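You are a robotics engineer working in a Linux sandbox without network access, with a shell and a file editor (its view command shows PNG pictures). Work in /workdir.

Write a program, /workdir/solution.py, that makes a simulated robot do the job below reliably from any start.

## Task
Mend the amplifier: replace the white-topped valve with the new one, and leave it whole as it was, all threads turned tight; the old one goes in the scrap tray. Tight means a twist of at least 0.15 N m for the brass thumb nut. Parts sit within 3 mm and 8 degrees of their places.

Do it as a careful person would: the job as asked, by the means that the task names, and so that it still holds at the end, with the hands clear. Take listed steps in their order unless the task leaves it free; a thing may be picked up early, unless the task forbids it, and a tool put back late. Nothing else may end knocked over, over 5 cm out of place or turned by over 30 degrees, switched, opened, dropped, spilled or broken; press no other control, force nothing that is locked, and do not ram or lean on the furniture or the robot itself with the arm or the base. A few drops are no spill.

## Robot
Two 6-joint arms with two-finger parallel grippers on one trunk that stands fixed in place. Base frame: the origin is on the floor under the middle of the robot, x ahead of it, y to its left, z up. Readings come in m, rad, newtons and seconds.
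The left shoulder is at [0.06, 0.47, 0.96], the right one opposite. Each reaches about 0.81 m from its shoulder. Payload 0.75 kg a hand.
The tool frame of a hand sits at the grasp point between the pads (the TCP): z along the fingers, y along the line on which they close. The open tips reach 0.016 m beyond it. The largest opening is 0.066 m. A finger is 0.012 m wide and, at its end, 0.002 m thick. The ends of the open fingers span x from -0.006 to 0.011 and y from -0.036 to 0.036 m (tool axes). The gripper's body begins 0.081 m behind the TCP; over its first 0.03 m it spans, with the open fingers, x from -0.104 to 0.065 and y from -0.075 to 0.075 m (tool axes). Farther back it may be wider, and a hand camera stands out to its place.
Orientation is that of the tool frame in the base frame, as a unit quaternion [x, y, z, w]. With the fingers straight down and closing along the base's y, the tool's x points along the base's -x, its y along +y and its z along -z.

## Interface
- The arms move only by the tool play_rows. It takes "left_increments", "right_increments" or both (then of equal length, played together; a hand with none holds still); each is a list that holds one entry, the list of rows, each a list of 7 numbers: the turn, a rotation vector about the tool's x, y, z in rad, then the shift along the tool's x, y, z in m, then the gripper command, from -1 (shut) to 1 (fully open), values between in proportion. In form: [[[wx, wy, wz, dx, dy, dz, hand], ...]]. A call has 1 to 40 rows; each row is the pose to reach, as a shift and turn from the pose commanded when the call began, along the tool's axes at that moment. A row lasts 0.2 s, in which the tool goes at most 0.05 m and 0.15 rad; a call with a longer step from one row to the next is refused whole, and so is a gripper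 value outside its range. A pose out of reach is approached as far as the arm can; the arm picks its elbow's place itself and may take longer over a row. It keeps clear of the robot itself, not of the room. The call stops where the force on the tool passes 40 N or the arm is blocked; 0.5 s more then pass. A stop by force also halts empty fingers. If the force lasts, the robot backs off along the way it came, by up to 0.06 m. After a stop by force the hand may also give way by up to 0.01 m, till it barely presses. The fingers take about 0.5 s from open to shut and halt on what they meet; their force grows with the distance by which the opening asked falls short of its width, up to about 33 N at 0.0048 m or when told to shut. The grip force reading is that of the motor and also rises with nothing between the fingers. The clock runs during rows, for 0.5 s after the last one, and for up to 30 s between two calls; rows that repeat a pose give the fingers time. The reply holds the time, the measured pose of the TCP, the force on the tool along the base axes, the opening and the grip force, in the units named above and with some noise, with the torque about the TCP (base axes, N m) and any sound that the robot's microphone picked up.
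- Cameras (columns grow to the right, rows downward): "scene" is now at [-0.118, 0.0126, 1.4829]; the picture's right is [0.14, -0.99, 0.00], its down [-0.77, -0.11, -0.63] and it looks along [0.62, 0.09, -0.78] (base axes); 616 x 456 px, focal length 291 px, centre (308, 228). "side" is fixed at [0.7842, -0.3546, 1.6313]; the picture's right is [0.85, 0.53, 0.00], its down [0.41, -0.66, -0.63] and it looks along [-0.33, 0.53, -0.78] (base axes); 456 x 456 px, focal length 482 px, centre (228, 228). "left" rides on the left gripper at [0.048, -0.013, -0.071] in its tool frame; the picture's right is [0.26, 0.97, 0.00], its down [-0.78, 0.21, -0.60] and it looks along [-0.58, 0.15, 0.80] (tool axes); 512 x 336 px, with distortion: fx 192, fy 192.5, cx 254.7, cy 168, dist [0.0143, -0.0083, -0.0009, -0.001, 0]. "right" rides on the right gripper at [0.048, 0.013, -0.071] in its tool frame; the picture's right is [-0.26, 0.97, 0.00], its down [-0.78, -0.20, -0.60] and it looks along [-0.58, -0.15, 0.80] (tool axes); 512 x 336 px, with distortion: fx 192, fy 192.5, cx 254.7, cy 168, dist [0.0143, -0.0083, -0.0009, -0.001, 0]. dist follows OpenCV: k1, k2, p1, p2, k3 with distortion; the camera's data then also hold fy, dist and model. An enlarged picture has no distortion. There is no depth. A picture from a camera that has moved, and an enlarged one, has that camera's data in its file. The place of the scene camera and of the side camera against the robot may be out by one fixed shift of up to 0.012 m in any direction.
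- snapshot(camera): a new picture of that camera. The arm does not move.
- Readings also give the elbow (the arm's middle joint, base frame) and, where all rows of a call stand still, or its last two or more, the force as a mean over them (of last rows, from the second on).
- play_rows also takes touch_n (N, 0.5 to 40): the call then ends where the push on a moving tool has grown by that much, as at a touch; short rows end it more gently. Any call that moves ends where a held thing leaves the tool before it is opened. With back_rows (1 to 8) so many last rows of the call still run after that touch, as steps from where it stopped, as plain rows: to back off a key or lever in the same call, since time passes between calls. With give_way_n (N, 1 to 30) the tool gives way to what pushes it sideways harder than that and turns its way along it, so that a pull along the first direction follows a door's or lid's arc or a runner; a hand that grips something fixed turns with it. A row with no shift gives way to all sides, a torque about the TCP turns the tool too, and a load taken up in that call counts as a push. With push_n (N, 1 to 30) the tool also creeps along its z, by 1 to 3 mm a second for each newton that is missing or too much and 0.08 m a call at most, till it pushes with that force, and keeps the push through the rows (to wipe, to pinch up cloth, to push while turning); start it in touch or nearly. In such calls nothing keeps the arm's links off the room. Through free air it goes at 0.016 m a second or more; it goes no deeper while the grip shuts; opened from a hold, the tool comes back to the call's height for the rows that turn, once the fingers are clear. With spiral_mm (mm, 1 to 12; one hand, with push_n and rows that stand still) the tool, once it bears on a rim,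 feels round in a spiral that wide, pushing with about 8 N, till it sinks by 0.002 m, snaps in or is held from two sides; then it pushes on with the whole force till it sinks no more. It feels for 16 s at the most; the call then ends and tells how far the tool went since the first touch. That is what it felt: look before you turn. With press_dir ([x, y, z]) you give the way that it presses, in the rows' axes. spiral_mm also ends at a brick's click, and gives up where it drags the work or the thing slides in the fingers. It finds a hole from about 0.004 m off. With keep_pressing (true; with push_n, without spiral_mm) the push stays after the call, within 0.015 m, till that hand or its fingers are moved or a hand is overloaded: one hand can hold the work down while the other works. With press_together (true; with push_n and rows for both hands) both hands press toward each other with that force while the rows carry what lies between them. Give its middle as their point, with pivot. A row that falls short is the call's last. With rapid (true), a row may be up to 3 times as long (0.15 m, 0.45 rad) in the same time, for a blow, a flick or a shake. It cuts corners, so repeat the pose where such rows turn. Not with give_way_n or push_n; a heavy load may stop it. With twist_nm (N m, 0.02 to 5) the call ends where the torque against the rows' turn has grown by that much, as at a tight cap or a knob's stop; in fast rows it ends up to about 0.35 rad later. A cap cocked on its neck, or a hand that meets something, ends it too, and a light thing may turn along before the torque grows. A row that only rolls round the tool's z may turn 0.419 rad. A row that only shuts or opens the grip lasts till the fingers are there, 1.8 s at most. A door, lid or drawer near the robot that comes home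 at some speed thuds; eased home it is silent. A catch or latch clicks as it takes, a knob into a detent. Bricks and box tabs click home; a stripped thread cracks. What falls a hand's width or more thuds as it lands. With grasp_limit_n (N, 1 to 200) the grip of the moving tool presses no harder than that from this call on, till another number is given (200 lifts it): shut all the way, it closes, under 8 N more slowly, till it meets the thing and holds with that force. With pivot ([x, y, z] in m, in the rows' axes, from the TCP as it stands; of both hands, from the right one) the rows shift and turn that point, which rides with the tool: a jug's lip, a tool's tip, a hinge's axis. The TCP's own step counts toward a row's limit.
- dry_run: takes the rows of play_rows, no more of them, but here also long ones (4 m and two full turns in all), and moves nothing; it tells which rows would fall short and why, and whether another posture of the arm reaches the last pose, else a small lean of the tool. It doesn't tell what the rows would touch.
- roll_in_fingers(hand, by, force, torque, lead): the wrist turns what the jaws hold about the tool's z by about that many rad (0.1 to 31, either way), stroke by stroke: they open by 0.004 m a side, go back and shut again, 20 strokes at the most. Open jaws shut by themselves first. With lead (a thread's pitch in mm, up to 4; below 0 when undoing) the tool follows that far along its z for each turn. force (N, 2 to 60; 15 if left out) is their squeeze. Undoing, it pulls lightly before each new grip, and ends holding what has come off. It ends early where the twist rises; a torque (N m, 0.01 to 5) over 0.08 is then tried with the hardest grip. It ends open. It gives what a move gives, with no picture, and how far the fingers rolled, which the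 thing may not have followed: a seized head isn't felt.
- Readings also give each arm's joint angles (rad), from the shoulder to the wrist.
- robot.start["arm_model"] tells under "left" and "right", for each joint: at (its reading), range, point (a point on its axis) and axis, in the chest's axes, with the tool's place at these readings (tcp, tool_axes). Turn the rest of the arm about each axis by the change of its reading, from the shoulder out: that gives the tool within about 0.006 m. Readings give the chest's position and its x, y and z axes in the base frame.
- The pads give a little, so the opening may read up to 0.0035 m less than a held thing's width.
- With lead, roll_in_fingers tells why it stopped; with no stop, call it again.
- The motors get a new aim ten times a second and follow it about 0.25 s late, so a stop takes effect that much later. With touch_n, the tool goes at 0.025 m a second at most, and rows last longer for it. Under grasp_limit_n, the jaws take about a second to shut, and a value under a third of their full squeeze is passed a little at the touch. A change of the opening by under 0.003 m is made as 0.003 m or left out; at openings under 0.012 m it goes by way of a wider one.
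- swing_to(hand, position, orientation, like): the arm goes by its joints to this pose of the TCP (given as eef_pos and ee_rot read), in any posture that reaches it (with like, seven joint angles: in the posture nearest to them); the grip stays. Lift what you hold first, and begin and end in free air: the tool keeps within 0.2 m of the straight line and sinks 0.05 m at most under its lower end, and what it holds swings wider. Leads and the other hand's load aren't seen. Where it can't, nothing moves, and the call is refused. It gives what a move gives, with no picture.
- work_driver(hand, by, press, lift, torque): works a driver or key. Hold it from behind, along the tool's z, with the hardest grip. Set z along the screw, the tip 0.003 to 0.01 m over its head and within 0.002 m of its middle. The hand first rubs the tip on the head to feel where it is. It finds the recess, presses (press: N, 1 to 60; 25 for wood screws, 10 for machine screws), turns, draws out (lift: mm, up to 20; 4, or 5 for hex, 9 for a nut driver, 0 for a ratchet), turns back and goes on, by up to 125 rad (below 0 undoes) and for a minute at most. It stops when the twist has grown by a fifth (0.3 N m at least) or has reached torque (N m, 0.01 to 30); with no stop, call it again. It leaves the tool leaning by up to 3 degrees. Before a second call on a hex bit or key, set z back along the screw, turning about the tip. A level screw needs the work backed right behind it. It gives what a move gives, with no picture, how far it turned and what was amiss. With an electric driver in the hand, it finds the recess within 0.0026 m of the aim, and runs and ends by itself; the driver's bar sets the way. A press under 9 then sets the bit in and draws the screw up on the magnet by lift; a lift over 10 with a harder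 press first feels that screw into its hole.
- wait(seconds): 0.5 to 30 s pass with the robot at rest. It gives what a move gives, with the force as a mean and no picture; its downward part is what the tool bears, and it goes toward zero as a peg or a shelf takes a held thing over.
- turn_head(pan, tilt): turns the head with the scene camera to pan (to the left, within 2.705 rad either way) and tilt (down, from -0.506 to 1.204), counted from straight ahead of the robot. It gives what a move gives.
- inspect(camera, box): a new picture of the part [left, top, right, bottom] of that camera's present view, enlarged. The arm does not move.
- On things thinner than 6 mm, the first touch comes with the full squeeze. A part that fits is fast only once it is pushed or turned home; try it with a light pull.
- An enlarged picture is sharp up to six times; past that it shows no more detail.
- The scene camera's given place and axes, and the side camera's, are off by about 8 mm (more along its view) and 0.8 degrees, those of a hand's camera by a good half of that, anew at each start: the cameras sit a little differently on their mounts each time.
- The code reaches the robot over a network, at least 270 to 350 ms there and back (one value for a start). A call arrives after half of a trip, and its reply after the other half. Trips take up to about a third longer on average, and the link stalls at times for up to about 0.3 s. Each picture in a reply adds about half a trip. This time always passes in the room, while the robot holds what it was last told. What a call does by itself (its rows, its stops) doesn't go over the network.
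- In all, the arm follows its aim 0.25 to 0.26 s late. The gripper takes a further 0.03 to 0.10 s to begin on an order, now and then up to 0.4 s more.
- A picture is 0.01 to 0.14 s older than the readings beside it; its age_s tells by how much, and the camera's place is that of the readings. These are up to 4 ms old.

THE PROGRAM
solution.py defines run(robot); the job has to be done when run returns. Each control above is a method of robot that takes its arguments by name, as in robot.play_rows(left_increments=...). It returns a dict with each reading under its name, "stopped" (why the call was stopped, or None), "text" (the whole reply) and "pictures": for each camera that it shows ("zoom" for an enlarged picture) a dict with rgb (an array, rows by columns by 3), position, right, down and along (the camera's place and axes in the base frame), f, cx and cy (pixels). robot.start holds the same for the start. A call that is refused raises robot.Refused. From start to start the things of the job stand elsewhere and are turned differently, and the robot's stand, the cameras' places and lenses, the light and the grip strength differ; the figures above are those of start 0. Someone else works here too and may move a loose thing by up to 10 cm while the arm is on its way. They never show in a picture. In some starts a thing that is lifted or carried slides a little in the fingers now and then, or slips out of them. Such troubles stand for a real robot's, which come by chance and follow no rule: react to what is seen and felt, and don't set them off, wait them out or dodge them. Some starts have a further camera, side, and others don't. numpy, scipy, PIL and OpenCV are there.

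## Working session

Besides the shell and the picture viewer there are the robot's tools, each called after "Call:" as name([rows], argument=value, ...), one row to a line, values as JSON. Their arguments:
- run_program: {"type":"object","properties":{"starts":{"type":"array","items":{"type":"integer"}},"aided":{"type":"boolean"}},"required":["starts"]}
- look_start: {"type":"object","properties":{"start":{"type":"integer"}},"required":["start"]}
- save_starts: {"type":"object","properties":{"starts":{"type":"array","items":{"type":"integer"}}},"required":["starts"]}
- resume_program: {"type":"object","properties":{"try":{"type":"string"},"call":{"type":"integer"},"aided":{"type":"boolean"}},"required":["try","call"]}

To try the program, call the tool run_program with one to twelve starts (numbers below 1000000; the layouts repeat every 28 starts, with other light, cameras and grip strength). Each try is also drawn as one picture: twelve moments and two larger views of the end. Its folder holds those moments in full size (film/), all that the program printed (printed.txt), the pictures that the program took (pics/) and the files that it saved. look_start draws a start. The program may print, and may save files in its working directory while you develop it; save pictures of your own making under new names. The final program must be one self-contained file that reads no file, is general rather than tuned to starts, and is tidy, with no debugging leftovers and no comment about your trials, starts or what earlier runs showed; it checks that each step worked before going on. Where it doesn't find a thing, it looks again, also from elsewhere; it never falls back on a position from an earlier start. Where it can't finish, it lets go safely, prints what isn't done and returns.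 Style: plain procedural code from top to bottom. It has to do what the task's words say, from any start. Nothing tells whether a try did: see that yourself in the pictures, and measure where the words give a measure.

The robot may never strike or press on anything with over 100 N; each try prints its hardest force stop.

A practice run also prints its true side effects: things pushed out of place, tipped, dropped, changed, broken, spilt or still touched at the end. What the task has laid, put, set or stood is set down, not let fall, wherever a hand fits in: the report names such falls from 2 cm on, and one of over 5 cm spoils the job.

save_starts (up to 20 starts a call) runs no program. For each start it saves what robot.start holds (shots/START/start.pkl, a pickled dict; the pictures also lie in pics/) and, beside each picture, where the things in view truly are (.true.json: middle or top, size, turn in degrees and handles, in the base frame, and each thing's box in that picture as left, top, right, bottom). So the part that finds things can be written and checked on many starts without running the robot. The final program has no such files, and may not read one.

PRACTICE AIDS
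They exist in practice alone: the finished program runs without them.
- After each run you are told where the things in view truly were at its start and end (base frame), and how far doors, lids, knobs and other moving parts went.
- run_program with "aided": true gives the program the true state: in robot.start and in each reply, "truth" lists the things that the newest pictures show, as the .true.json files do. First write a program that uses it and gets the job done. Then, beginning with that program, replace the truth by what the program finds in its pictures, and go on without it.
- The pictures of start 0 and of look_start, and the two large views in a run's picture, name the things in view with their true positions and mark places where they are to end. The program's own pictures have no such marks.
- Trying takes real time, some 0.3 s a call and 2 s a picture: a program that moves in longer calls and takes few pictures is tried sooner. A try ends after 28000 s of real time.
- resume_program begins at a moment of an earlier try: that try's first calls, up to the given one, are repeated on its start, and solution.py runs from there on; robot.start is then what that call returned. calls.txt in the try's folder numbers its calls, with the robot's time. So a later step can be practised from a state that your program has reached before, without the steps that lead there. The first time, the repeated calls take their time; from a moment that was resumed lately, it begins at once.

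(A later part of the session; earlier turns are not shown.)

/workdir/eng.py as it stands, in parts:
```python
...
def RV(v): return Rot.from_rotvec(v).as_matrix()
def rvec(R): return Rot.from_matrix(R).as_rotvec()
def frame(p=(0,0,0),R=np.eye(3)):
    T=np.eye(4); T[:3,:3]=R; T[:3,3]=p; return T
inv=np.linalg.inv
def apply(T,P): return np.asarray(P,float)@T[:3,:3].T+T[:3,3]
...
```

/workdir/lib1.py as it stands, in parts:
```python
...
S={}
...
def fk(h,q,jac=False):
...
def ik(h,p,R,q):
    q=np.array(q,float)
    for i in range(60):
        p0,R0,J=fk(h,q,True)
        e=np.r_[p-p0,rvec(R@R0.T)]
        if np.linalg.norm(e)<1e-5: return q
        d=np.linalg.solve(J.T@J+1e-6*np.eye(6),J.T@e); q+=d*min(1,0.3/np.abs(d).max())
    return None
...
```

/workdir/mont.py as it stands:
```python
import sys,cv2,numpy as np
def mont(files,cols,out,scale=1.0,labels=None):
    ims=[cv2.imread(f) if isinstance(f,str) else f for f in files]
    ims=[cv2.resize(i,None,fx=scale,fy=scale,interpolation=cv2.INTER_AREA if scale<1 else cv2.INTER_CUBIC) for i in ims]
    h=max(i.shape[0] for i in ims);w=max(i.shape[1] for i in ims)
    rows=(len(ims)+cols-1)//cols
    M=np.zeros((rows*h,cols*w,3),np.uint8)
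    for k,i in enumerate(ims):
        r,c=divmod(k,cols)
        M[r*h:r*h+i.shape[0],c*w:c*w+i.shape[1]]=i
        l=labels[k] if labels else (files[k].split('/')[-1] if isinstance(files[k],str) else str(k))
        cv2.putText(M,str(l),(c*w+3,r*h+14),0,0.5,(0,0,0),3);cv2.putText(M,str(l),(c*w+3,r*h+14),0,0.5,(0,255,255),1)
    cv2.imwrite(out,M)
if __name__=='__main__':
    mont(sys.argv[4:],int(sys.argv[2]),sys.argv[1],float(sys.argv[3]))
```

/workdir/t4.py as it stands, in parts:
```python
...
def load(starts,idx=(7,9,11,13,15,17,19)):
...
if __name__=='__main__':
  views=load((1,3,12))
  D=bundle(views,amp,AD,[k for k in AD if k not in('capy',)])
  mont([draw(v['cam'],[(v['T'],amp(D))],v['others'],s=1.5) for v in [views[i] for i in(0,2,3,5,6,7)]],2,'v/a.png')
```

View /workdir/v/a.png

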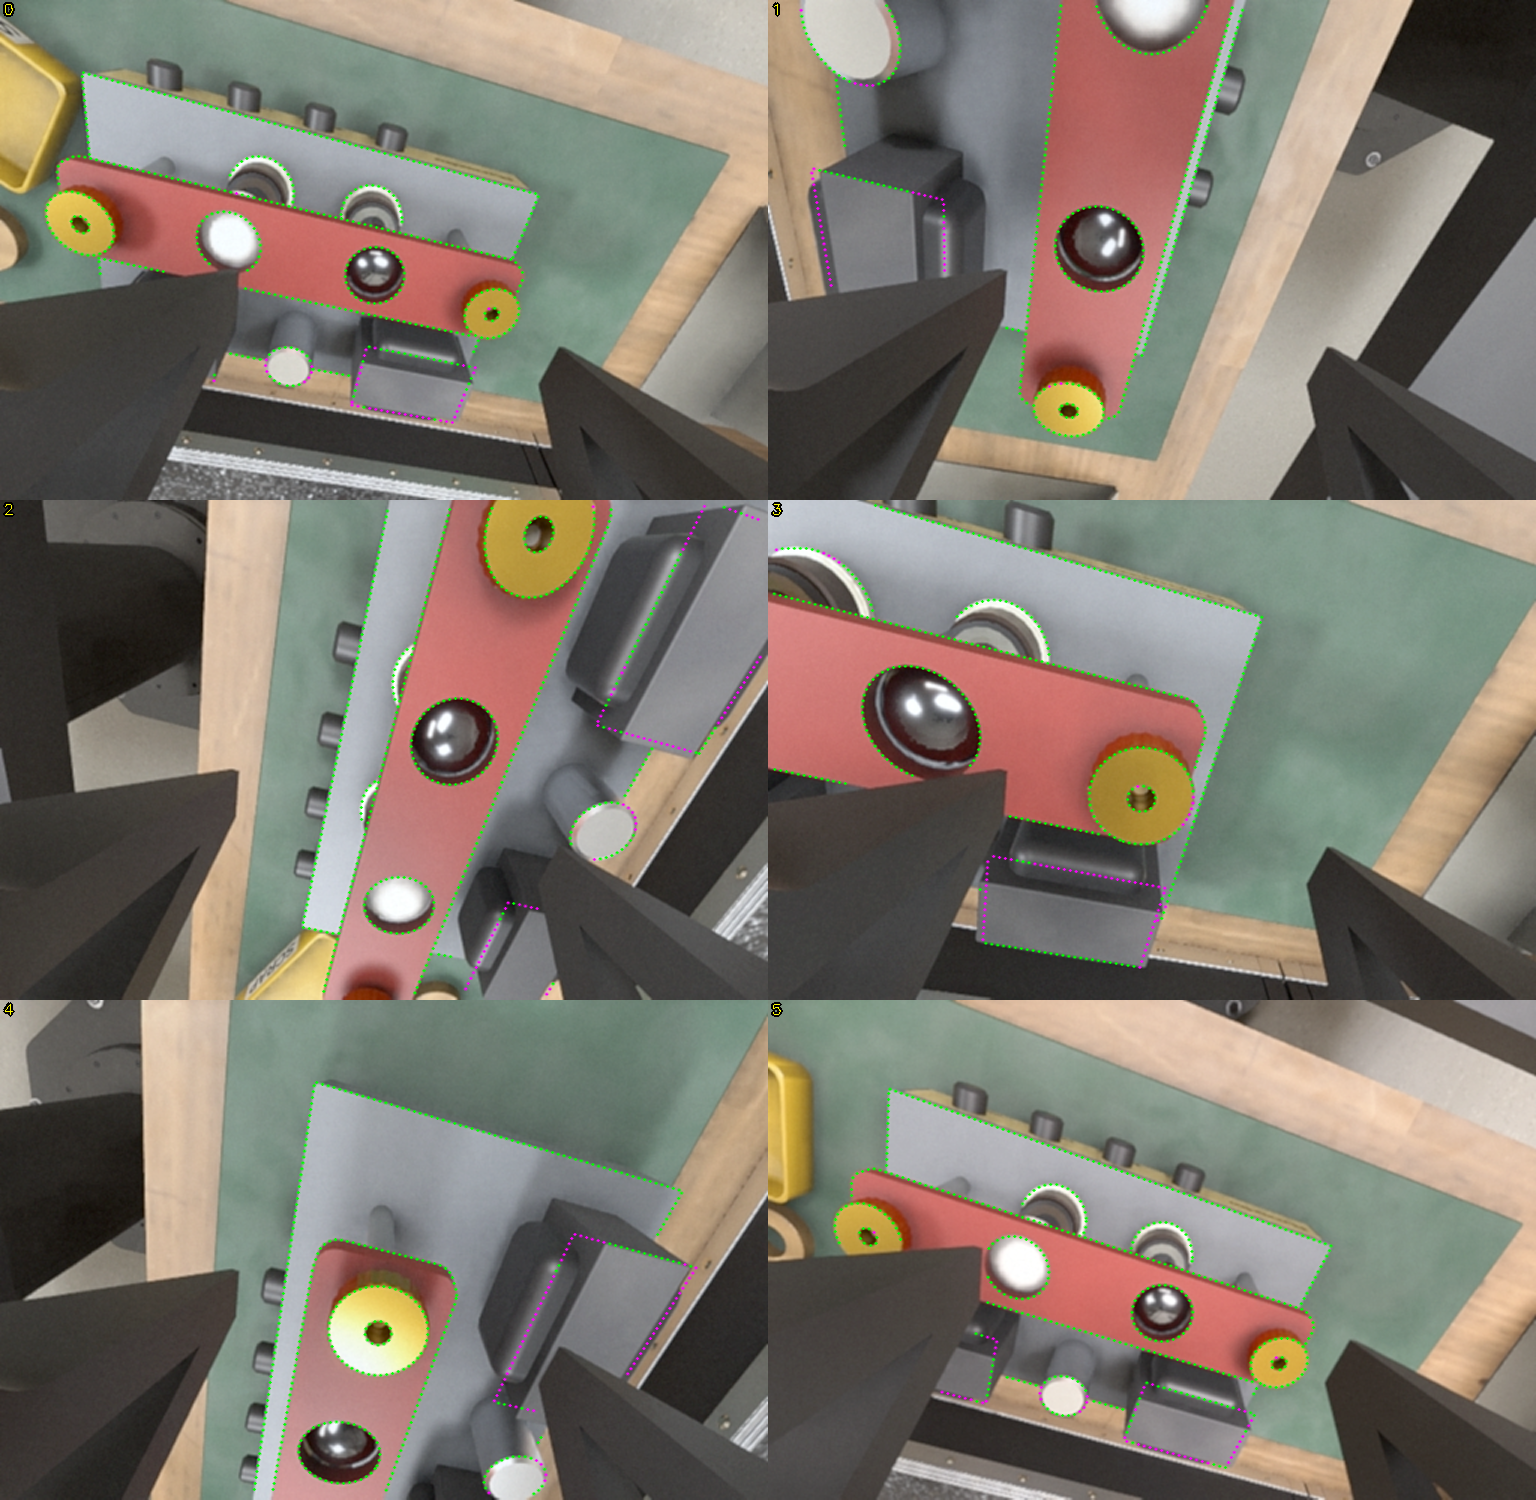

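```bash
cd /workdir && python3 - <<'E'
s=open('t4.py').read()
a=s.index('AD=dict');b=s.index('def amp')
s=s[:a]+"""AD={'bx': 0.019, 'by': 0.098, 'br': 0.006, 'b0': 0.924, 'hole': 0.0133, 'nut': 0.01205, 'nz': 0.946, 'nh': 0.00323, 'cx0': -0.035, 'cx1': 0.115, 'cy': 0.125, 'cz': 0.842, 'sr': 0.018, 'sz': 0.851, 'capx': 0.085, 'capy': 0.0, 'capr': 0.013, 'capz': 0.89,
 'tx01': 0.066, 'tx11': 0.103, 'ty01': 0.042, 'ty11': 0.109, 'tz1': 0.897,'tx0-1': 0.068, 'tx1-1': 0.101, 'ty0-1': 0.046, 'ty1-1': 0.105, 'tz-1': 0.89}
"""+s[b:]
for k in('tx0','tx1','ty0','ty1','tz'): s=s.replace("D['%s']"%k,"D['%s'+str(s)]"%k)
s=s.replace("load((1,3,12))","load((0,1,3,5,9,12,14))").replace("not in('capy',)","not in('capy','by')")
s=s.replace("[views[i] for i in(0,2,3,5,6,7)]","[views[i] for i in(7,9,10,28)]")
s+="""  for s in sorted({v['s'] for v in views}):
    vs=[v for v in views if v['s']==s]
    for v in vs:
        print(s,v['i'],'d',np.round((apply(v['T'],[0,0,.93])-apply(v['A'],[0,0,.93]))*1e3,1),'r',np.round(np.degrees(rvec(v['T'][:3,:3])),2),'q%.2f'%v['q'])
  pickle.dump([{k:v[k] for k in('T','A','H','s','i','r')} for v in views],open('ampviews.pkl','wb'))
"""
open('t4.py','w').write(s)
E
python3 t4.py
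```

```text
10 q 0.919 rms 0.336
6 q 0.931 rms 0.243
4 q 0.936 rms 0.197
3 q 0.938 rms 0.170
2 q 0.938 rms 0.160
2 q 0.938 rms 0.159
{'bx': 0.01897, 'by': 0.098, 'br': 0.00609, 'b0': 0.92409, 'hole': 0.01331, 'nut': 0.01204, 'nz': 0.94593, 'nh': 0.00324, 'cx0': -0.03523, 'cx1': 0.1143, 'cy': 0.12494, 'cz': 0.8423, 'sr': 0.01784, 'sz': 0.85188, 'capx': 0.0845, 'capy': 0.0, 'capr': 0.01371, 'capz': 0.88976, 'tx01': 0.06498, 'tx11': 0.09997, 'ty01': 0.04012, 'ty11': 0.10978, 'tz1': 0.90134, 'tx0-1': 0.06581, 'tx1-1': 0.09598, 'ty0-1': 0.04073, 'ty1-1': 0.10144, 'tz-1': 0.89995}
0 7 d [-1.2 -5.7  0.3] r [-1.46  0.49 -1.6 ] q0.99
0 9 d [-0.  -3.8  0.5] r [-1.51  0.49 -1.34] q0.92
0 11 d [-3.4 -0.6  0.6] r [-1.42  0.37 -1.32] q0.96
0 13 d [-3.5 -7.   0.8] r [-1.35  0.64 -1.34] q0.96
0 15 d [-6.7 -3.8  0.2] r [-1.32  0.95 -1.3 ] q0.94
0 17 d [-0.6 -2.8  2.7] r [-1.59  0.27 -1.16] q0.91
0 19 d [-3.6 -6.   2.5] r [-1.36  0.4  -1.15] q0.92
1 7 d [ 1.1 -9.5 -0.1] r [-1.89 -0.47  0.39] q0.97
1 9 d [ 1.  -7.1 -0.2] r [-1.87 -0.49  0.6 ] q0.94
1 11 d [-2.1 -5.1  0.3] r [-2.03 -0.59  0.62] q0.93
1 13 d [ -0.8 -10.4   0. ] r [-1.84 -0.6   0.56] q0.93
1 15 d [-4.2 -8.4  0.2] r [-1.94 -0.38  0.57] q0.82
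1 17 d [ 2.5 -5.7  2.1] r [-1.79 -0.82  0.7 ] q0.90
1 19 d [ 0.4 -8.7  2.1] r [-1.6  -0.88  0.69] q0.92
3 7 d [13.3  2.9 -0. ] r [ 2.26 -3.32 -3.15] q0.94
3 9 d [ 9.   2.  -1.7] r [ 2.39 -3.24 -3.82] q0.97
3 11 d [ 5.3  4.5 -1.4] r [ 2.57 -3.23 -3.77] q0.99
3 13 d [ 6.8 -1.8 -1.4] r [ 2.38 -2.99 -3.81] q0.96
3 15 d [ 2.8  0.7 -1.5] r [ 2.54 -2.7  -3.73] q0.98
3 17 d [ 2.   3.7 -5.7] r [ 2.75 -2.84 -4.42] q0.93
3 19 d [-0.1 -0.8 -5.4] r [ 2.78 -2.68 -4.39] q0.93
5 7 d [ 7.3 -5.  -0.2] r [ 0.28 -2.7  -0.7 ] q0.98
5 9 d [ 4.8 -4.7 -1.2] r [ 0.4  -2.69 -0.99] q0.95
5 11 d [ 1.2 -0.9 -0.9] r [ 0.36 -2.75 -0.98] q0.96
5 13 d [ 1.2 -8.3 -1. ] r [ 0.46 -2.71 -1.  ] q0.95
5 15 d [-2.5 -4.5 -1.3] r [ 0.4  -2.59 -0.97] q0.75
5 17 d [ 2.5 -3.2 -2.1] r [ 0.65 -2.61 -1.33] q0.91
5 19 d [-1.2 -7.  -2.5] r [ 0.84 -2.64 -1.32] q0.99
9 7 d [13.   1.6  0.6] r [ 2.19 -3.29 -0.14] q0.95
9 9 d [ 8.7 -0.9 -1. ] r [ 2.4  -3.32 -0.93] q0.96
9 11 d [ 5.2  2.4 -0.7] r [ 2.37 -3.34 -0.91] q0.98
9 13 d [ 5.7 -4.3 -0.9] r [ 2.37 -3.27 -0.93] q0.96
9 15 d [ 2.1 -1.  -1.2] r [ 2.36 -2.9  -0.83] q0.96
9 17 d [ 5.  -0.  -5.9] r [ 2.87 -3.01 -1.63] q0.89
9 19 d [ 1.9 -3.9 -5.6] r [ 2.95 -3.01 -1.62] q0.93
12 7 d [ 7.8 -1.6 -0.4] r [ 0.19 -1.76  2.11] q0.95
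12 9 d [ 5.9 -1.9 -0.9] r [ 0.25 -1.81  1.94] q0.96
12 11 d [ 2.2  0.6 -0.7] r [ 0.1  -1.71  1.95] q0.95
12 13 d [ 3.3 -6.  -0.6] r [ 0.15 -1.85  1.93] q0.97
12 15 d [-0.8 -3.3 -0.8] r [ 0.02 -1.26  1.99] q0.99
12 17 d [ 7.  -1.4 -1.5] r [ 0.41 -1.75  1.71] q0.90
12 19 d [ 4.4 -5.7 -1.3] r [ 0.44 -1.83  1.72] q0.92
14 7 d [ 2.9 -0.7 -0.8] r [ 0.06 -0.55  0.33] q0.95
14 9 d [ 2.6 -0.6 -0.8] r [ 0.08 -0.53  0.35] q0.95
14 11 d [ 0.1  2.3 -0.6] r [-0.1  -0.45  0.32] q0.96
14 13 d [-0.2 -3.3 -0.7] r [-0.04 -0.62  0.3 ] q0.94
14 15 d [-2.9 -0.1 -0.9] r [-0.17 -0.11  0.37] q0.85
14 17 d [ 3.  -0.8 -0.5] r [ 0.03 -0.57  0.34] q0.92
14 19 d [-0.1 -3.2 -0.5] r [ 0.03 -0.62  0.32] q0.94
```

View /workdir/v/a.png

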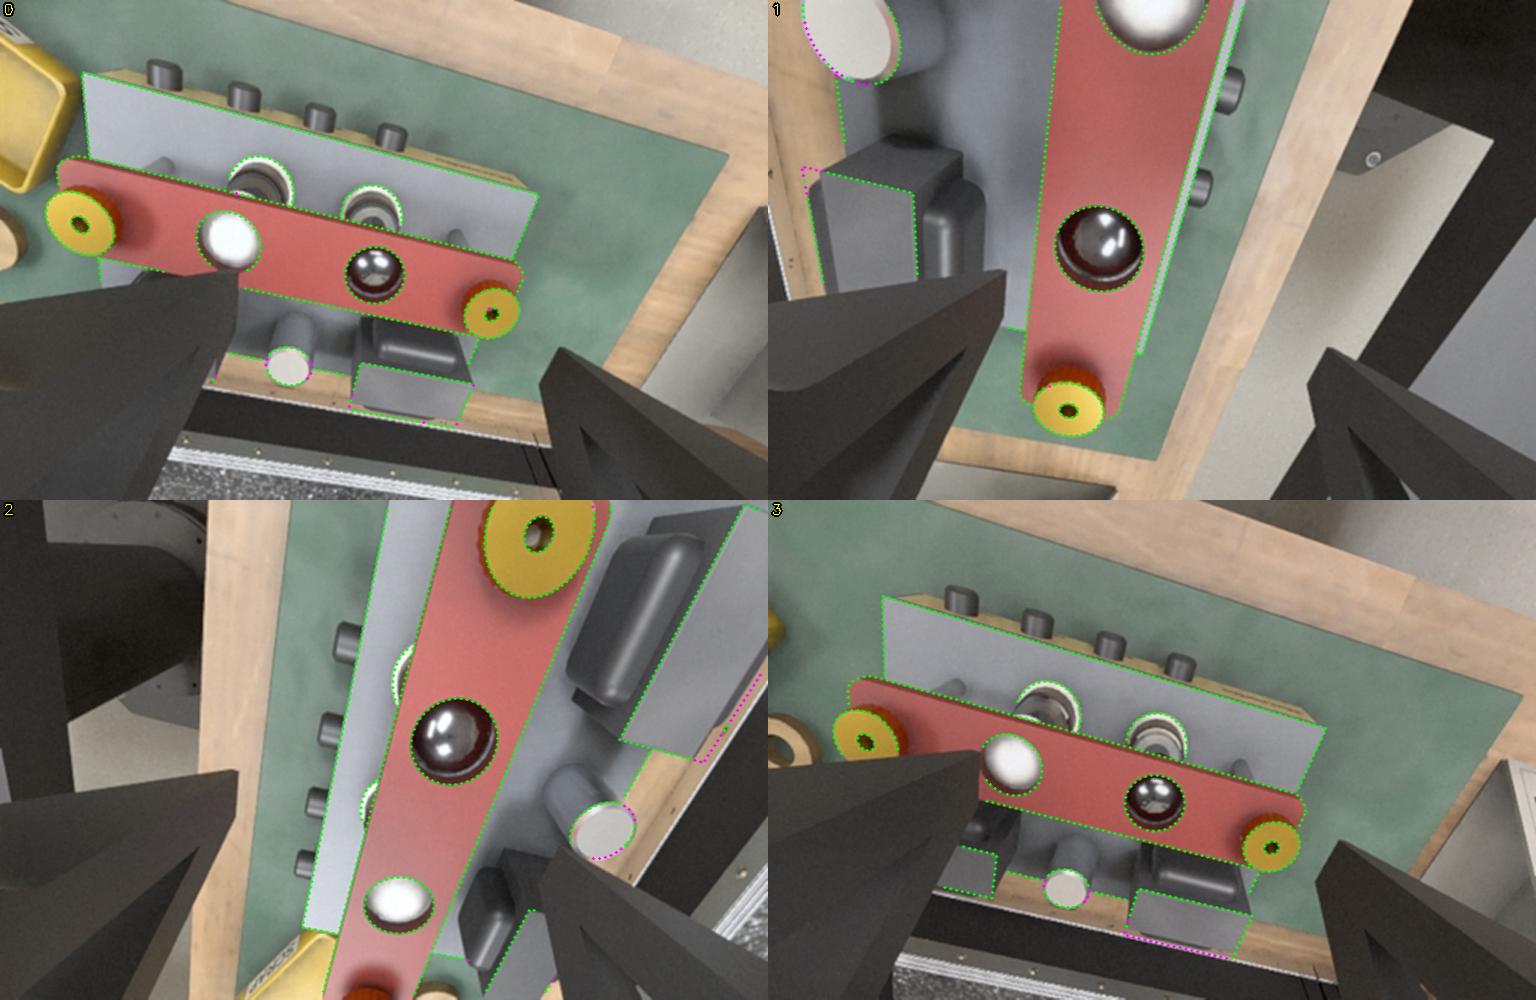

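```bash
cd /workdir && cat > t5.py <<'E'
from eng import *
import pickle
from scipy.optimize import least_squares
V=pickle.load(open('ampviews.pkl','rb'))
def res(x,vs):
    Dl=frame([x[0],x[1],0],RV([x[2],x[3],0])); out=[]
    A=[v['H']@Dl@inv(v['H'])@v['T'] for v in vs]
    p=np.array([apply(a,[0,0,.93]) for a in A]); r=np.array([rvec(a[:3,:3]) for a in A])
    return np.r_[((p-p.mean(0))*1e3).ravel(),np.degrees(r-r.mean(0)).ravel()*2]
for s in sorted({v['s'] for v in V}):
    vs=[v for v in V if v['s']==s and v['i'] in(9,11,13,15)]
    o=least_squares(res,np.zeros(4),args=(vs,),x_scale=1e-3)
    print(s,o.x[:2]*1e3,np.degrees(o.x[2:]),np.round(o.fun[:12],2),np.round(o.fun[12:]/2,2))
m=pickle.load(open('shots/0/start.pkl','rb'))['arm_model']['left']
print(m)
E
python3 t5.py
```

```text
0 [ 3.1358 -0.1219] [-0.1167  0.1032] [ 0.11  0.01 -0.08 -0.04 -0.07  0.08 -0.04  0.06  0.25 -0.02  0.01 -0.25] [ 0.   -0.02 -0.01 -0.12 -0.12  0.    0.16 -0.09 -0.01 -0.04  0.23  0.02]
1 [ 2.658  -0.6252] [ 0.027  -0.0346] [-0.13  0.04 -0.22  0.11  0.04  0.19  0.06 -0.06 -0.03 -0.04 -0.02  0.06] [ 0.03 -0.01  0.01 -0.08 -0.1   0.03  0.05 -0.06 -0.03  0.    0.17 -0.02]
3 [ 2.8808 -0.8645] [-0.0958  0.165 ] [-0.1  -0.05 -0.28  0.05  0.02  0.1   0.13 -0.    0.04 -0.08  0.03  0.14] [ 0.01 -0.03 -0.04 -0.07 -0.1   0.02  0.08 -0.04 -0.03 -0.02  0.17  0.06]
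5 [3.6691 0.0322] [-0.0136 -0.0012] [-0.03 -0.07 -0.11 -0.03  0.02  0.23  0.07  0.02  0.09 -0.02  0.03 -0.21] [ 0.01 -0.01 -0.01 -0.05 -0.05  0.    0.05 -0.04 -0.02 -0.02  0.1   0.02]
9 [ 3.1954 -0.1585] [-0.0154  0.1045] [-0.04 -0.08 -0.09 -0.06  0.01  0.21  0.12 -0.02  0.07 -0.02  0.09 -0.2 ] [ 0.04 -0.01 -0.03 -0.11 -0.12 -0.01  0.1  -0.08 -0.03 -0.03  0.2   0.07]
12 [ 3.1734 -0.4662] [0.0934 0.1181] [-0.06  0.16 -0.16  0.17 -0.08  0.12 -0.01 -0.05  0.05 -0.1  -0.02 -0.  ] [ 0.03 -0.03 -0.01 -0.15 -0.15 -0.    0.14 -0.1  -0.02 -0.02  0.28  0.04]
14 [2.6517 0.3287] [0.0966 0.0866] [-0.05  0.05 -0.04  0.01 -0.07  0.2   0.07 -0.08 -0.   -0.04  0.1  -0.15] [ 0.04 -0.01  0.01 -0.13 -0.12 -0.02  0.11 -0.1  -0.03 -0.02  0.23  0.04]
{'at': [0.87371, 0.1597, 0.00017, 1.12678, -0.00087, 1.86803, 0.87109], 'range': [[-3.05433, 3.05433], [-1.81514, 1.22173], [0.0, 0.0], [0.03491, 3.10669], [-3.05433, 3.05433], [-1.8326, 2.19911], [-3.05433, 3.05433]], 'point': [[0.06, 0.47, -0.0481], [0.06, 0.47, 0.0], [0.06, 0.47, 0.0], [0.1284, 0.3883, 0.2867], [0.2516, 0.2411, 0.3428], [0.3132, 0.1675, 0.3709], [0.3124, 0.1686, 0.2661]], 'axis': [[0.0, 0.0, -1.0], [0.7668, 0.6419, 0.0], [0.0, 0.0, 0.0], [0.7668, 0.6419, 0.0], [-0.6162, 0.736, -0.2805], [0.7666, 0.6421, 0.0008], [0.0077, -0.0103, 0.9999]], 'slides': [False, False, False, False, False, False, False], 'tcp': [0.3118, 0.1696, 0.1711], 'tool_axes': [[-1.0, 0.0016, 0.0069], [0.0016, 0.9999, 0.0103], [-0.0069, 0.0103, -0.9999]]}
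```

```bash
cd /workdir && cat > t6.py <<'E'
from eng import *
import pickle, lib1
from scipy.optimize import least_squares
V=pickle.load(open('ampviews.pkl','rb'))
for s in sorted({v['s'] for v in V}):
    lib1.S['model']=pickle.load(open(f'shots/{s}/start.pkl','rb'))['arm_model']
    vs=[v for v in V if v['s']==s]
    for v in vs:
        v['q']=lib1.ik('left',v['H'][:3,3],v['H'][:3,:3],np.array(v['r']['left_joint angles'])[lib1.JJ])
        v['true']=v['A']@inv(v['T'])@v['H']
    def res(x):
        out=[]
        for v in vs:
            Dl=frame([x[6],x[7],x[8]],RV([0,0,0]))
            P=frame(*lib1.fk('left',v['q']+x[:6]))
            Q=v['true']@inv(Dl)
            P=frame(x[9:12])@P
            out+=[*((P[:3,3]-Q[:3,3])*1e3),*(np.degrees(rvec(P[:3,:3]@Q[:3,:3].T))*2)]
        return np.r_[out,x[:6]/.05*.2,x[9:12]/.002*.2,x[8]/.001*.2]
    o=least_squares(res,np.zeros(12),x_scale=1e-3)
    f=o.fun[:42].reshape(7,6)
    print(s,np.round(np.degrees(o.x[:6]),2),np.round(o.x[6:]*1e3,1),'rms mm',np.round(np.sqrt((f[:,:3]**2).mean(0)),2),'deg',np.round(np.sqrt((f[:,3:]**2).mean(0))/2,2), 'q-read',np.round(np.degrees(vs[0]['q']-np.array(vs[0]['r']['left_joint angles'])[lib1.JJ]),2))
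    print('    tcp err', [np.round((v['true']@inv(frame(o.x[6:9])))[:3,3]*1e3-v['H'][:3,3]*1e3,1).tolist() for v in (vs[0],vs[1],vs[5])])
E
python3 t6.py
```

```text
0 [ 0.32  0.13  0.09 -1.43  0.32  1.7 ] [ 3.1 -0.2 -0.3  1.5 -1.1  0.9] rms mm [0.14 0.08 0.22] deg [0.08 0.17 0.02] q-read [ 0.01  0.03 -0.07  0.04 -0.   -0.09]
    tcp err [[2.4, 1.3, -0.3], [2.0, 1.6, -0.4], [1.7, 1.7, -0.7]]
1 [-0.01  0.01 -0.34 -0.8   2.11 -0.57] [ 2.5 -0.6  0.1  4.3 -1.2 -0.8] rms mm [0.14 0.11 0.27] deg [0.1  0.08 0.02] q-read [ 0.03  0.06 -0.02  0.07  0.09  0.05]
    tcp err [[2.8, 5.7, 1.4], [2.5, 5.3, 1.4], [1.8, 4.8, 0.9]]
3 [-1.3  -0.3   0.19  3.96 -0.16  2.18] [ 3.  -0.9 -0.1  0.2  2.5  0. ] rms mm [0.14 0.14 0.12] deg [0.08 0.19 0.03] q-read [ 0.06  0.36 -0.55  0.07  0.13  0.04]
    tcp err [[-3.3, 0.8, 1.9], [-2.8, 0.6, 2.0], [-2.9, -0.3, 1.6]]
5 [-1.23 -0.31 -0.05  2.43  1.6  -0.39] [ 3.7  0.   0.2  4.7 -0.1 -0.9] rms mm [0.19 0.11 0.26] deg [0.06 0.05 0.05] q-read [ 0.02 -0.06 -0.09 -0.06 -0.14 -0.07]
    tcp err [[2.3, 5.1, 2.2], [2.0, 4.9, 2.0], [1.4, 3.8, 1.2]]
9 [-1.56  0.4  -0.58  4.02  0.79 -0.37] [ 3.3 -0.2 -0.4 -0.9  3.7  0.9] rms mm [0.14 0.16 0.15] deg [0.07 0.15 0.03] q-read [ 0.07  0.08 -0.29 -0.15  0.17 -0.06]
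    tcp err [[-1.7, 3.8, 1.0], [-1.4, 3.9, 1.0], [-1.4, 2.9, 1.2]]
12 [-0.44 -0.17 -0.29  1.32  1.56 -2.28] [ 3.2 -0.5  0.3  4.2  0.8 -1.5] rms mm [0.18 0.17 0.25] deg [0.08 0.19 0.03] q-read [ 0.03 -0.03  0.07 -0.02 -0.09  0.05]
    tcp err [[0.3, 4.1, 1.9], [0.4, 3.4, 1.7], [0.3, 2.4, 1.2]]
14 [-0.03 -0.27  0.38  0.32  0.24 -0.36] [ 2.7  0.4 -0.1  3.1 -0.5  0.4] rms mm [0.17 0.13 0.17] deg [0.08 0.17 0.04] q-read [-0.01 -0.22  0.3  -0.05 -0.19  0.03]
    tcp err [[1.1, 0.7, 1.0], [0.8, 0.4, 0.8], [0.6, 0.4, 0.4]]
```

```bash
cd /workdir
python3 - <<'E'
import pickle,json,glob,numpy as np,cv2
from mont import mont
ims=[];LAY={}
for s in range(28):
    T={}
    for x in sorted(glob.glob(f'shots/{s}/**/*.true.json',recursive=True)):
        j=json.load(open(x))
        for t in (j if isinstance(j,list) else j.get('things',j.get('truth',[]))):
            if 'centre' in t: T[(t['name'],tuple(t['centre']))]=t
    T=list(T.values())
    if s==0: print([t for t in T if t['name'] in('valve','scrap tray')]); print(sorted({t['name'] for t in T}))
    B=[t for t in T if t['name']=='retainer bar'][0]['centre']
    V=[t for t in T if t['name']=='valve' and abs(t['centre'][2]-.882)>.003][0]
    Y=[t for t in T if t['name']=='scrap tray'][0]
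    LAY[s]=dict(B=B,V=V,Y=Y)
    print(s,B[:2],'V',V['centre'],V['yaw'],V['tilt'],'rR %.3f'%np.hypot(V['centre'][0]-.06,V['centre'][1]+.47),'Y',Y['centre'],Y['yaw'],Y['tilt'],'nutL %.3f'%np.hypot(B[0]-.06,B[1]-.085-.47))
pickle.dump(LAY,open('lay.pkl','wb'))
E
```

```text
[{'name': 'valve', 'centre': [0.43, 0.172, 0.882], 'size': [0.032, 0.032, 0.094], 'yaw': -90.0, 'tilt': 0, 'foot_top_z': [0.835, 0.929], 'box': [215, 199, 230, 234]}, {'name': 'valve', 'centre': [0.563, -0.112, 0.806], 'size': [0.032, 0.032, 0.094], 'yaw': -53.0, 'tilt': 90, 'foot_top_z': [0.783, 0.829], 'box': [173, 371, 227, 392]}, {'name': 'scrap tray', 'centre': [0.4, -0.07, 0.807], 'size': [0.13, 0.075, 0.03], 'yaw': -90.0, 'tilt': 0, 'foot_top_z': [0.792, 0.822], 'box': [104, 283, 177, 358]}]
['amplifier chassis', 'brass thumb nut', 'retainer bar', 'scrap tray', 'service work board', 'valve', 'white-topped valve']
0 [0.43, 0.14] V [0.563, -0.112, 0.806] -53.0 90 rR 0.617 Y [0.4, -0.07, 0.807] -90.0 0 nutL 0.556
1 [0.38, 0.09] V [0.461, -0.185, 0.806] 123.0 90 rR 0.492 Y [0.362, -0.126, 0.807] -117.0 0 nutL 0.564
2 [0.48, 0.14] V [0.664, -0.116, 0.795] 33.0 91 rR 0.700 Y [0.45, -0.07, 0.807] -90.0 0 nutL 0.590
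3 [0.33, 0.09] V [0.503, -0.137, 0.795] 13.0 91 rR 0.554 Y [0.341, -0.164, 0.807] 88.0 0 nutL 0.538
4 [0.33, 0.04] V [0.494, -0.208, 0.802] 54.0 79 rR 0.507 Y [0.336, -0.217, 0.807] -83.0 0 nutL 0.581
5 [0.33, 0.09] V [0.519, -0.128, 0.795] 169.0 91 rR 0.572 Y [0.3, -0.12, 0.807] -90.0 0 nutL 0.538
6 [0.38, 0.04] V [0.286, 0.021, 0.802] 176.0 104 rR 0.541 Y [0.35, -0.17, 0.807] -90.0 0 nutL 0.606Traceback (most recent call last):
  File "<stdin>", line 14, in <module>
IndexError: list index out of range
```

```bash
cd /workdir && python3 - <<'E'
import pickle,json,glob,numpy as np,cv2
from mont import mont
ims=[];LAY={}
for s in range(28):
    T={}
    for x in sorted(glob.glob(f'shots/{s}/**/*.true.json',recursive=True)):
        j=json.load(open(x))
        for t in (j if isinstance(j,list) else j.get('things',j.get('truth',[]))):
            if 'centre' in t: T[(t['name'],tuple(t['centre']))]=t
    T=list(T.values())
    B=[t for t in T if t['name']=='retainer bar'][0]['centre']
    V=([t for t in T if t['name']=='valve' and abs(t['centre'][2]-.882)>.003] or [None])[0]
    Y=([t for t in T if t['name']=='scrap tray'] or [None])[0]
    LAY[s]=dict(B=B,V=V,Y=Y)
    print(s,B[:2],'V',*((V['centre'],V['yaw'],V['tilt'],'rR %.3f'%np.hypot(V['centre'][0]-.06,V['centre'][1]+.47)) if V else ()),'Y',*((Y['centre'],Y['yaw'],Y['tilt'],'rR %.3f'%np.hypot(Y['centre'][0]-.06,Y['centre'][1]+.47)) if Y else ()),'nutL %.3f'%np.hypot(B[0]-.06,B[1]-.085-.47))
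pickle.dump(LAY,open('lay.pkl','wb'))
E
```

```text
0 [0.43, 0.14] V [0.563, -0.112, 0.806] -53.0 90 rR 0.617 Y [0.4, -0.07, 0.807] -90.0 0 rR 0.525 nutL 0.556
1 [0.38, 0.09] V [0.461, -0.185, 0.806] 123.0 90 rR 0.492 Y [0.362, -0.126, 0.807] -117.0 0 rR 0.458 nutL 0.564
2 [0.48, 0.14] V [0.664, -0.116, 0.795] 33.0 91 rR 0.700 Y [0.45, -0.07, 0.807] -90.0 0 rR 0.559 nutL 0.590
3 [0.33, 0.09] V [0.503, -0.137, 0.795] 13.0 91 rR 0.554 Y [0.341, -0.164, 0.807] 88.0 0 rR 0.415 nutL 0.538
4 [0.33, 0.04] V [0.494, -0.208, 0.802] 54.0 79 rR 0.507 Y [0.336, -0.217, 0.807] -83.0 0 rR 0.374 nutL 0.581
5 [0.33, 0.09] V [0.519, -0.128, 0.795] 169.0 91 rR 0.572 Y [0.3, -0.12, 0.807] -90.0 0 rR 0.424 nutL 0.538
6 [0.38, 0.04] V [0.286, 0.021, 0.802] 176.0 104 rR 0.541 Y [0.35, -0.17, 0.807] -90.0 0 rR 0.417 nutL 0.606
7 [0.38, 0.19] V [0.489, 0.003, 0.807] -39.0 91 rR 0.639 Y nutL 0.485
8 [0.43, 0.09] V [0.534, -0.243, 0.795] 114.0 91 rR 0.526 Y [0.4, -0.12, 0.807] -90.0 0 rR 0.488 nutL 0.594
9 [0.43, 0.09] V [0.605, -0.098, 0.795] 37.0 91 rR 0.660 Y [0.461, -0.183, 0.807] -42.0 0 rR 0.493 nutL 0.594
10 [0.48, 0.14] V [0.547, -0.113, 0.807] -43.0 91 rR 0.604 Y [0.45, -0.07, 0.807] -90.0 0 rR 0.559 nutL 0.590
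11 [0.33, 0.14] V [0.251, 0.115, 0.806] -22.0 90 rR 0.615 Y [0.347, -0.138, 0.807] 130.0 0 rR 0.439 nutL 0.495
12 [0.43, 0.09] V [0.556, -0.226, 0.795] -98.0 91 rR 0.553 Y [0.437, -0.173, 0.807] 38.0 0 rR 0.480 nutL 0.594
13 [0.38, 0.14] V [0.538, -0.171, 0.795] -28.0 91 rR 0.564 Y [0.358, -0.094, 0.807] 50.0 0 rR 0.480 nutL 0.524
14 [0.43, 0.09] V [0.503, -0.16, 0.807] 165.0 91 rR 0.541 Y [0.4, -0.12, 0.807] -90.0 0 rR 0.488 nutL 0.594
15 [0.38, 0.14] V [0.399, -0.091, 0.807] -76.0 91 rR 0.508 Y [0.537, -0.1, 0.804] -93.0 12 rR 0.604 nutL 0.524
16 [0.48, 0.19] V [0.59, -0.055, 0.807] 109.0 91 rR 0.673 Y [0.45, -0.02, 0.807] -90.0 0 rR 0.595 nutL 0.556
17 [0.43, 0.14] V [0.559, -0.09, 0.806] 129.0 90 rR 0.627 Y [0.4, -0.07, 0.807] -90.0 0 rR 0.525 nutL 0.556
18 [0.38, 0.04] V [0.545, -0.206, 0.801] -61.0 80 rR 0.552 Y [0.361, -0.185, 0.807] -54.0 0 rR 0.415 nutL 0.606
19 [0.48, 0.19] V [0.542, -0.082, 0.806] 30.0 90 rR 0.619 Y [0.45, -0.02, 0.807] -90.0 0 rR 0.595 nutL 0.556
20 [0.33, 0.09] V [0.421, -0.219, 0.795] -90.0 91 rR 0.440 Y [0.323, -0.16, 0.807] -92.0 0 rR 0.407 nutL 0.538
21 [0.43, 0.09] V [0.572, -0.16, 0.806] -36.0 110 rR 0.599 Y [0.379, -0.098, 0.807] 6.0 0 rR 0.490 nutL 0.594
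22 [0.33, 0.14] V [0.415, -0.075, 0.841] -90.0 0 rR 0.531 Y [0.352, -0.153, 0.804] 5.0 13 rR 0.431 nutL 0.495
23 [0.38, 0.04] V [0.56, -0.193, 0.795] 173.0 91 rR 0.572 Y [0.35, -0.17, 0.807] -90.0 0 rR 0.417 nutL 0.606
24 [0.38, 0.09] V [0.493, -0.18, 0.807] 169.0 93 rR 0.521 Y [0.35, -0.12, 0.807] -90.0 0 rR 0.455 nutL 0.564
25 [0.48, 0.14] V [0.567, -0.192, 0.796] 54.0 91 rR 0.578 Y [0.45, -0.07, 0.807] -90.0 0 rR 0.559 nutL 0.590
26 [0.38, 0.14] V [0.569, -0.07, 0.795] 171.0 91 rR 0.647 Y [0.35, -0.07, 0.807] -90.0 0 rR 0.494 nutL 0.524
27 [0.33, 0.09] V [0.518, -0.136, 0.795] -23.0 91 rR 0.567 Y [0.316, -0.152, 0.807] -62.0 0 rR 0.408 nutL 0.538
```

```bash
cd /workdir && python3 - <<'E'
import pickle,json,glob,numpy as np
seen={}
LAY=pickle.load(open('lay.pkl','rb'))
for s in range(28):
    for x in sorted(glob.glob(f'shots/{s}/**/*.true.json',recursive=True)):
        j=json.load(open(x))
        for t in (j if isinstance(j,list) else j.get('things',j.get('truth',[]))):
            if 'centre' in t and t['name'] not in('valve','scrap tray'):
                seen.setdefault(t['name'],set()).add((tuple(np.round(np.array(t['centre'])-[*LAY[s]['B'][:2],0],3).tolist()),tuple(t['size'])))
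for k,v in seen.items(): print(k,sorted(v)[:4])
d=pickle.load(open('shots/0/start.pkl','rb')); print([k for k in d]); print(d['chest position'],d['chest axes'])
E
cat runs/013_start0/calls.txt | head -5; ls runs/013_start0/pics | tail -30 | tr '\n' ' '
```

```text
1 2.4 s play_rows
2 4.8 s play_rows
3 6.1 s play_rows
4 7.3 s play_rows
5 9.0 s play_rows
105_left.json 105_left.png 106_zoom.json 106_zoom.png 110_left.json 110_left.png 114_left.json 114_left.png 125_left.json 125_left.png 126_zoom.json 126_zoom.png 129_right.json 129_right.png Traceback (most recent call last):
  File "<stdin>", line 9, in <module>
KeyError: 'size'
```

```bash
cd /workdir && python3 - <<'E'
import pickle,json,glob,numpy as np
seen={}
LAY=pickle.load(open('lay.pkl','rb'))
for s in range(28):
    for x in sorted(glob.glob(f'shots/{s}/**/*.true.json',recursive=True)):
        j=json.load(open(x))
        for t in (j if isinstance(j,list) else j.get('things',j.get('truth',[]))):
            if 'centre' in t and t['name'] not in('valve','scrap tray'):
                seen.setdefault(t['name'],set()).add((tuple(np.round(np.array(t['centre'])-[*LAY[s]['B'][:2],0],3).tolist()),tuple(t.get('size',()))))
for k,v in seen.items(): print(k,sorted(v)[:3])
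d=pickle.load(open('shots/0/start.pkl','rb')); print([k for k in d]); print(d['chest position'],d['chest axes'])
E
```

```text
retainer bar [((0.0, 0.0, 0.928), (0.196, 0.038, 0.008))]
brass thumb nut [((0.0, -0.085, 0.939), (0.025, 0.025, 0.014)), ((0.0, 0.085, 0.939), (0.025, 0.025, 0.014))]
white-topped valve [((0.0, -0.032, 0.882), (0.032, 0.032, 0.094))]
amplifier chassis [((0.034, 0.0, 0.865), (0.25, 0.162, 0.147))]
service work board [((0.03, -0.01, 0.793), (0.54, 0.22, 0.026))]
cavity cover [((0.323, 0.05, 0.932), (0.12, 0.116, 0.002))]
yellow guitar plug [((0.229, -0.265, 0.787), (0.013, 0.013, 0.079))]
lithium cell [((0.22, -0.43, 0.819), (0.024, 0.024, 0.078)), ((0.22, -0.37, 0.819), (0.024, 0.024, 0.078))]
practice fretboard [((-0.055, -0.79, 0.79), (0.38, 0.054, 0.021))]
job sheet [((0.02, -0.505, 0.781), ())]
amplifier leaflet [((0.055, 0.49, 0.913), (0.42, 0.193, 0.265))]
wax tin [((0.02, 0.92, 0.788), (0.072, 0.072, 0.017))]
cross-head screwdriver [((0.245, 0.702, 0.79), (0.021, 0.021, 0.152))]
truss rod wrench [((0.221, 0.339, 0.8), (0.016, 0.016, 0.054))]
['stopped', 'text', 'clock', 'left_eef_pos', 'left_ee_rot', 'left_force', 'left_torque', 'left_width', 'left_finger_force', 'left_joint angles', 'left_elbow', 'right_eef_pos', 'right_ee_rot', 'right_force', 'right_torque', 'right_width', 'right_finger_force', 'right_joint angles', 'right_elbow', 'chest position', 'chest axes', 'head pan, tilt', 'pictures', 'arm_model']
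[0.0001, -0.0001, 0.9599] [[1.0, -0.0002, 0.0], [0.0002, 1.0, 0.0], [0.0, 0.0, 1.0]]
```

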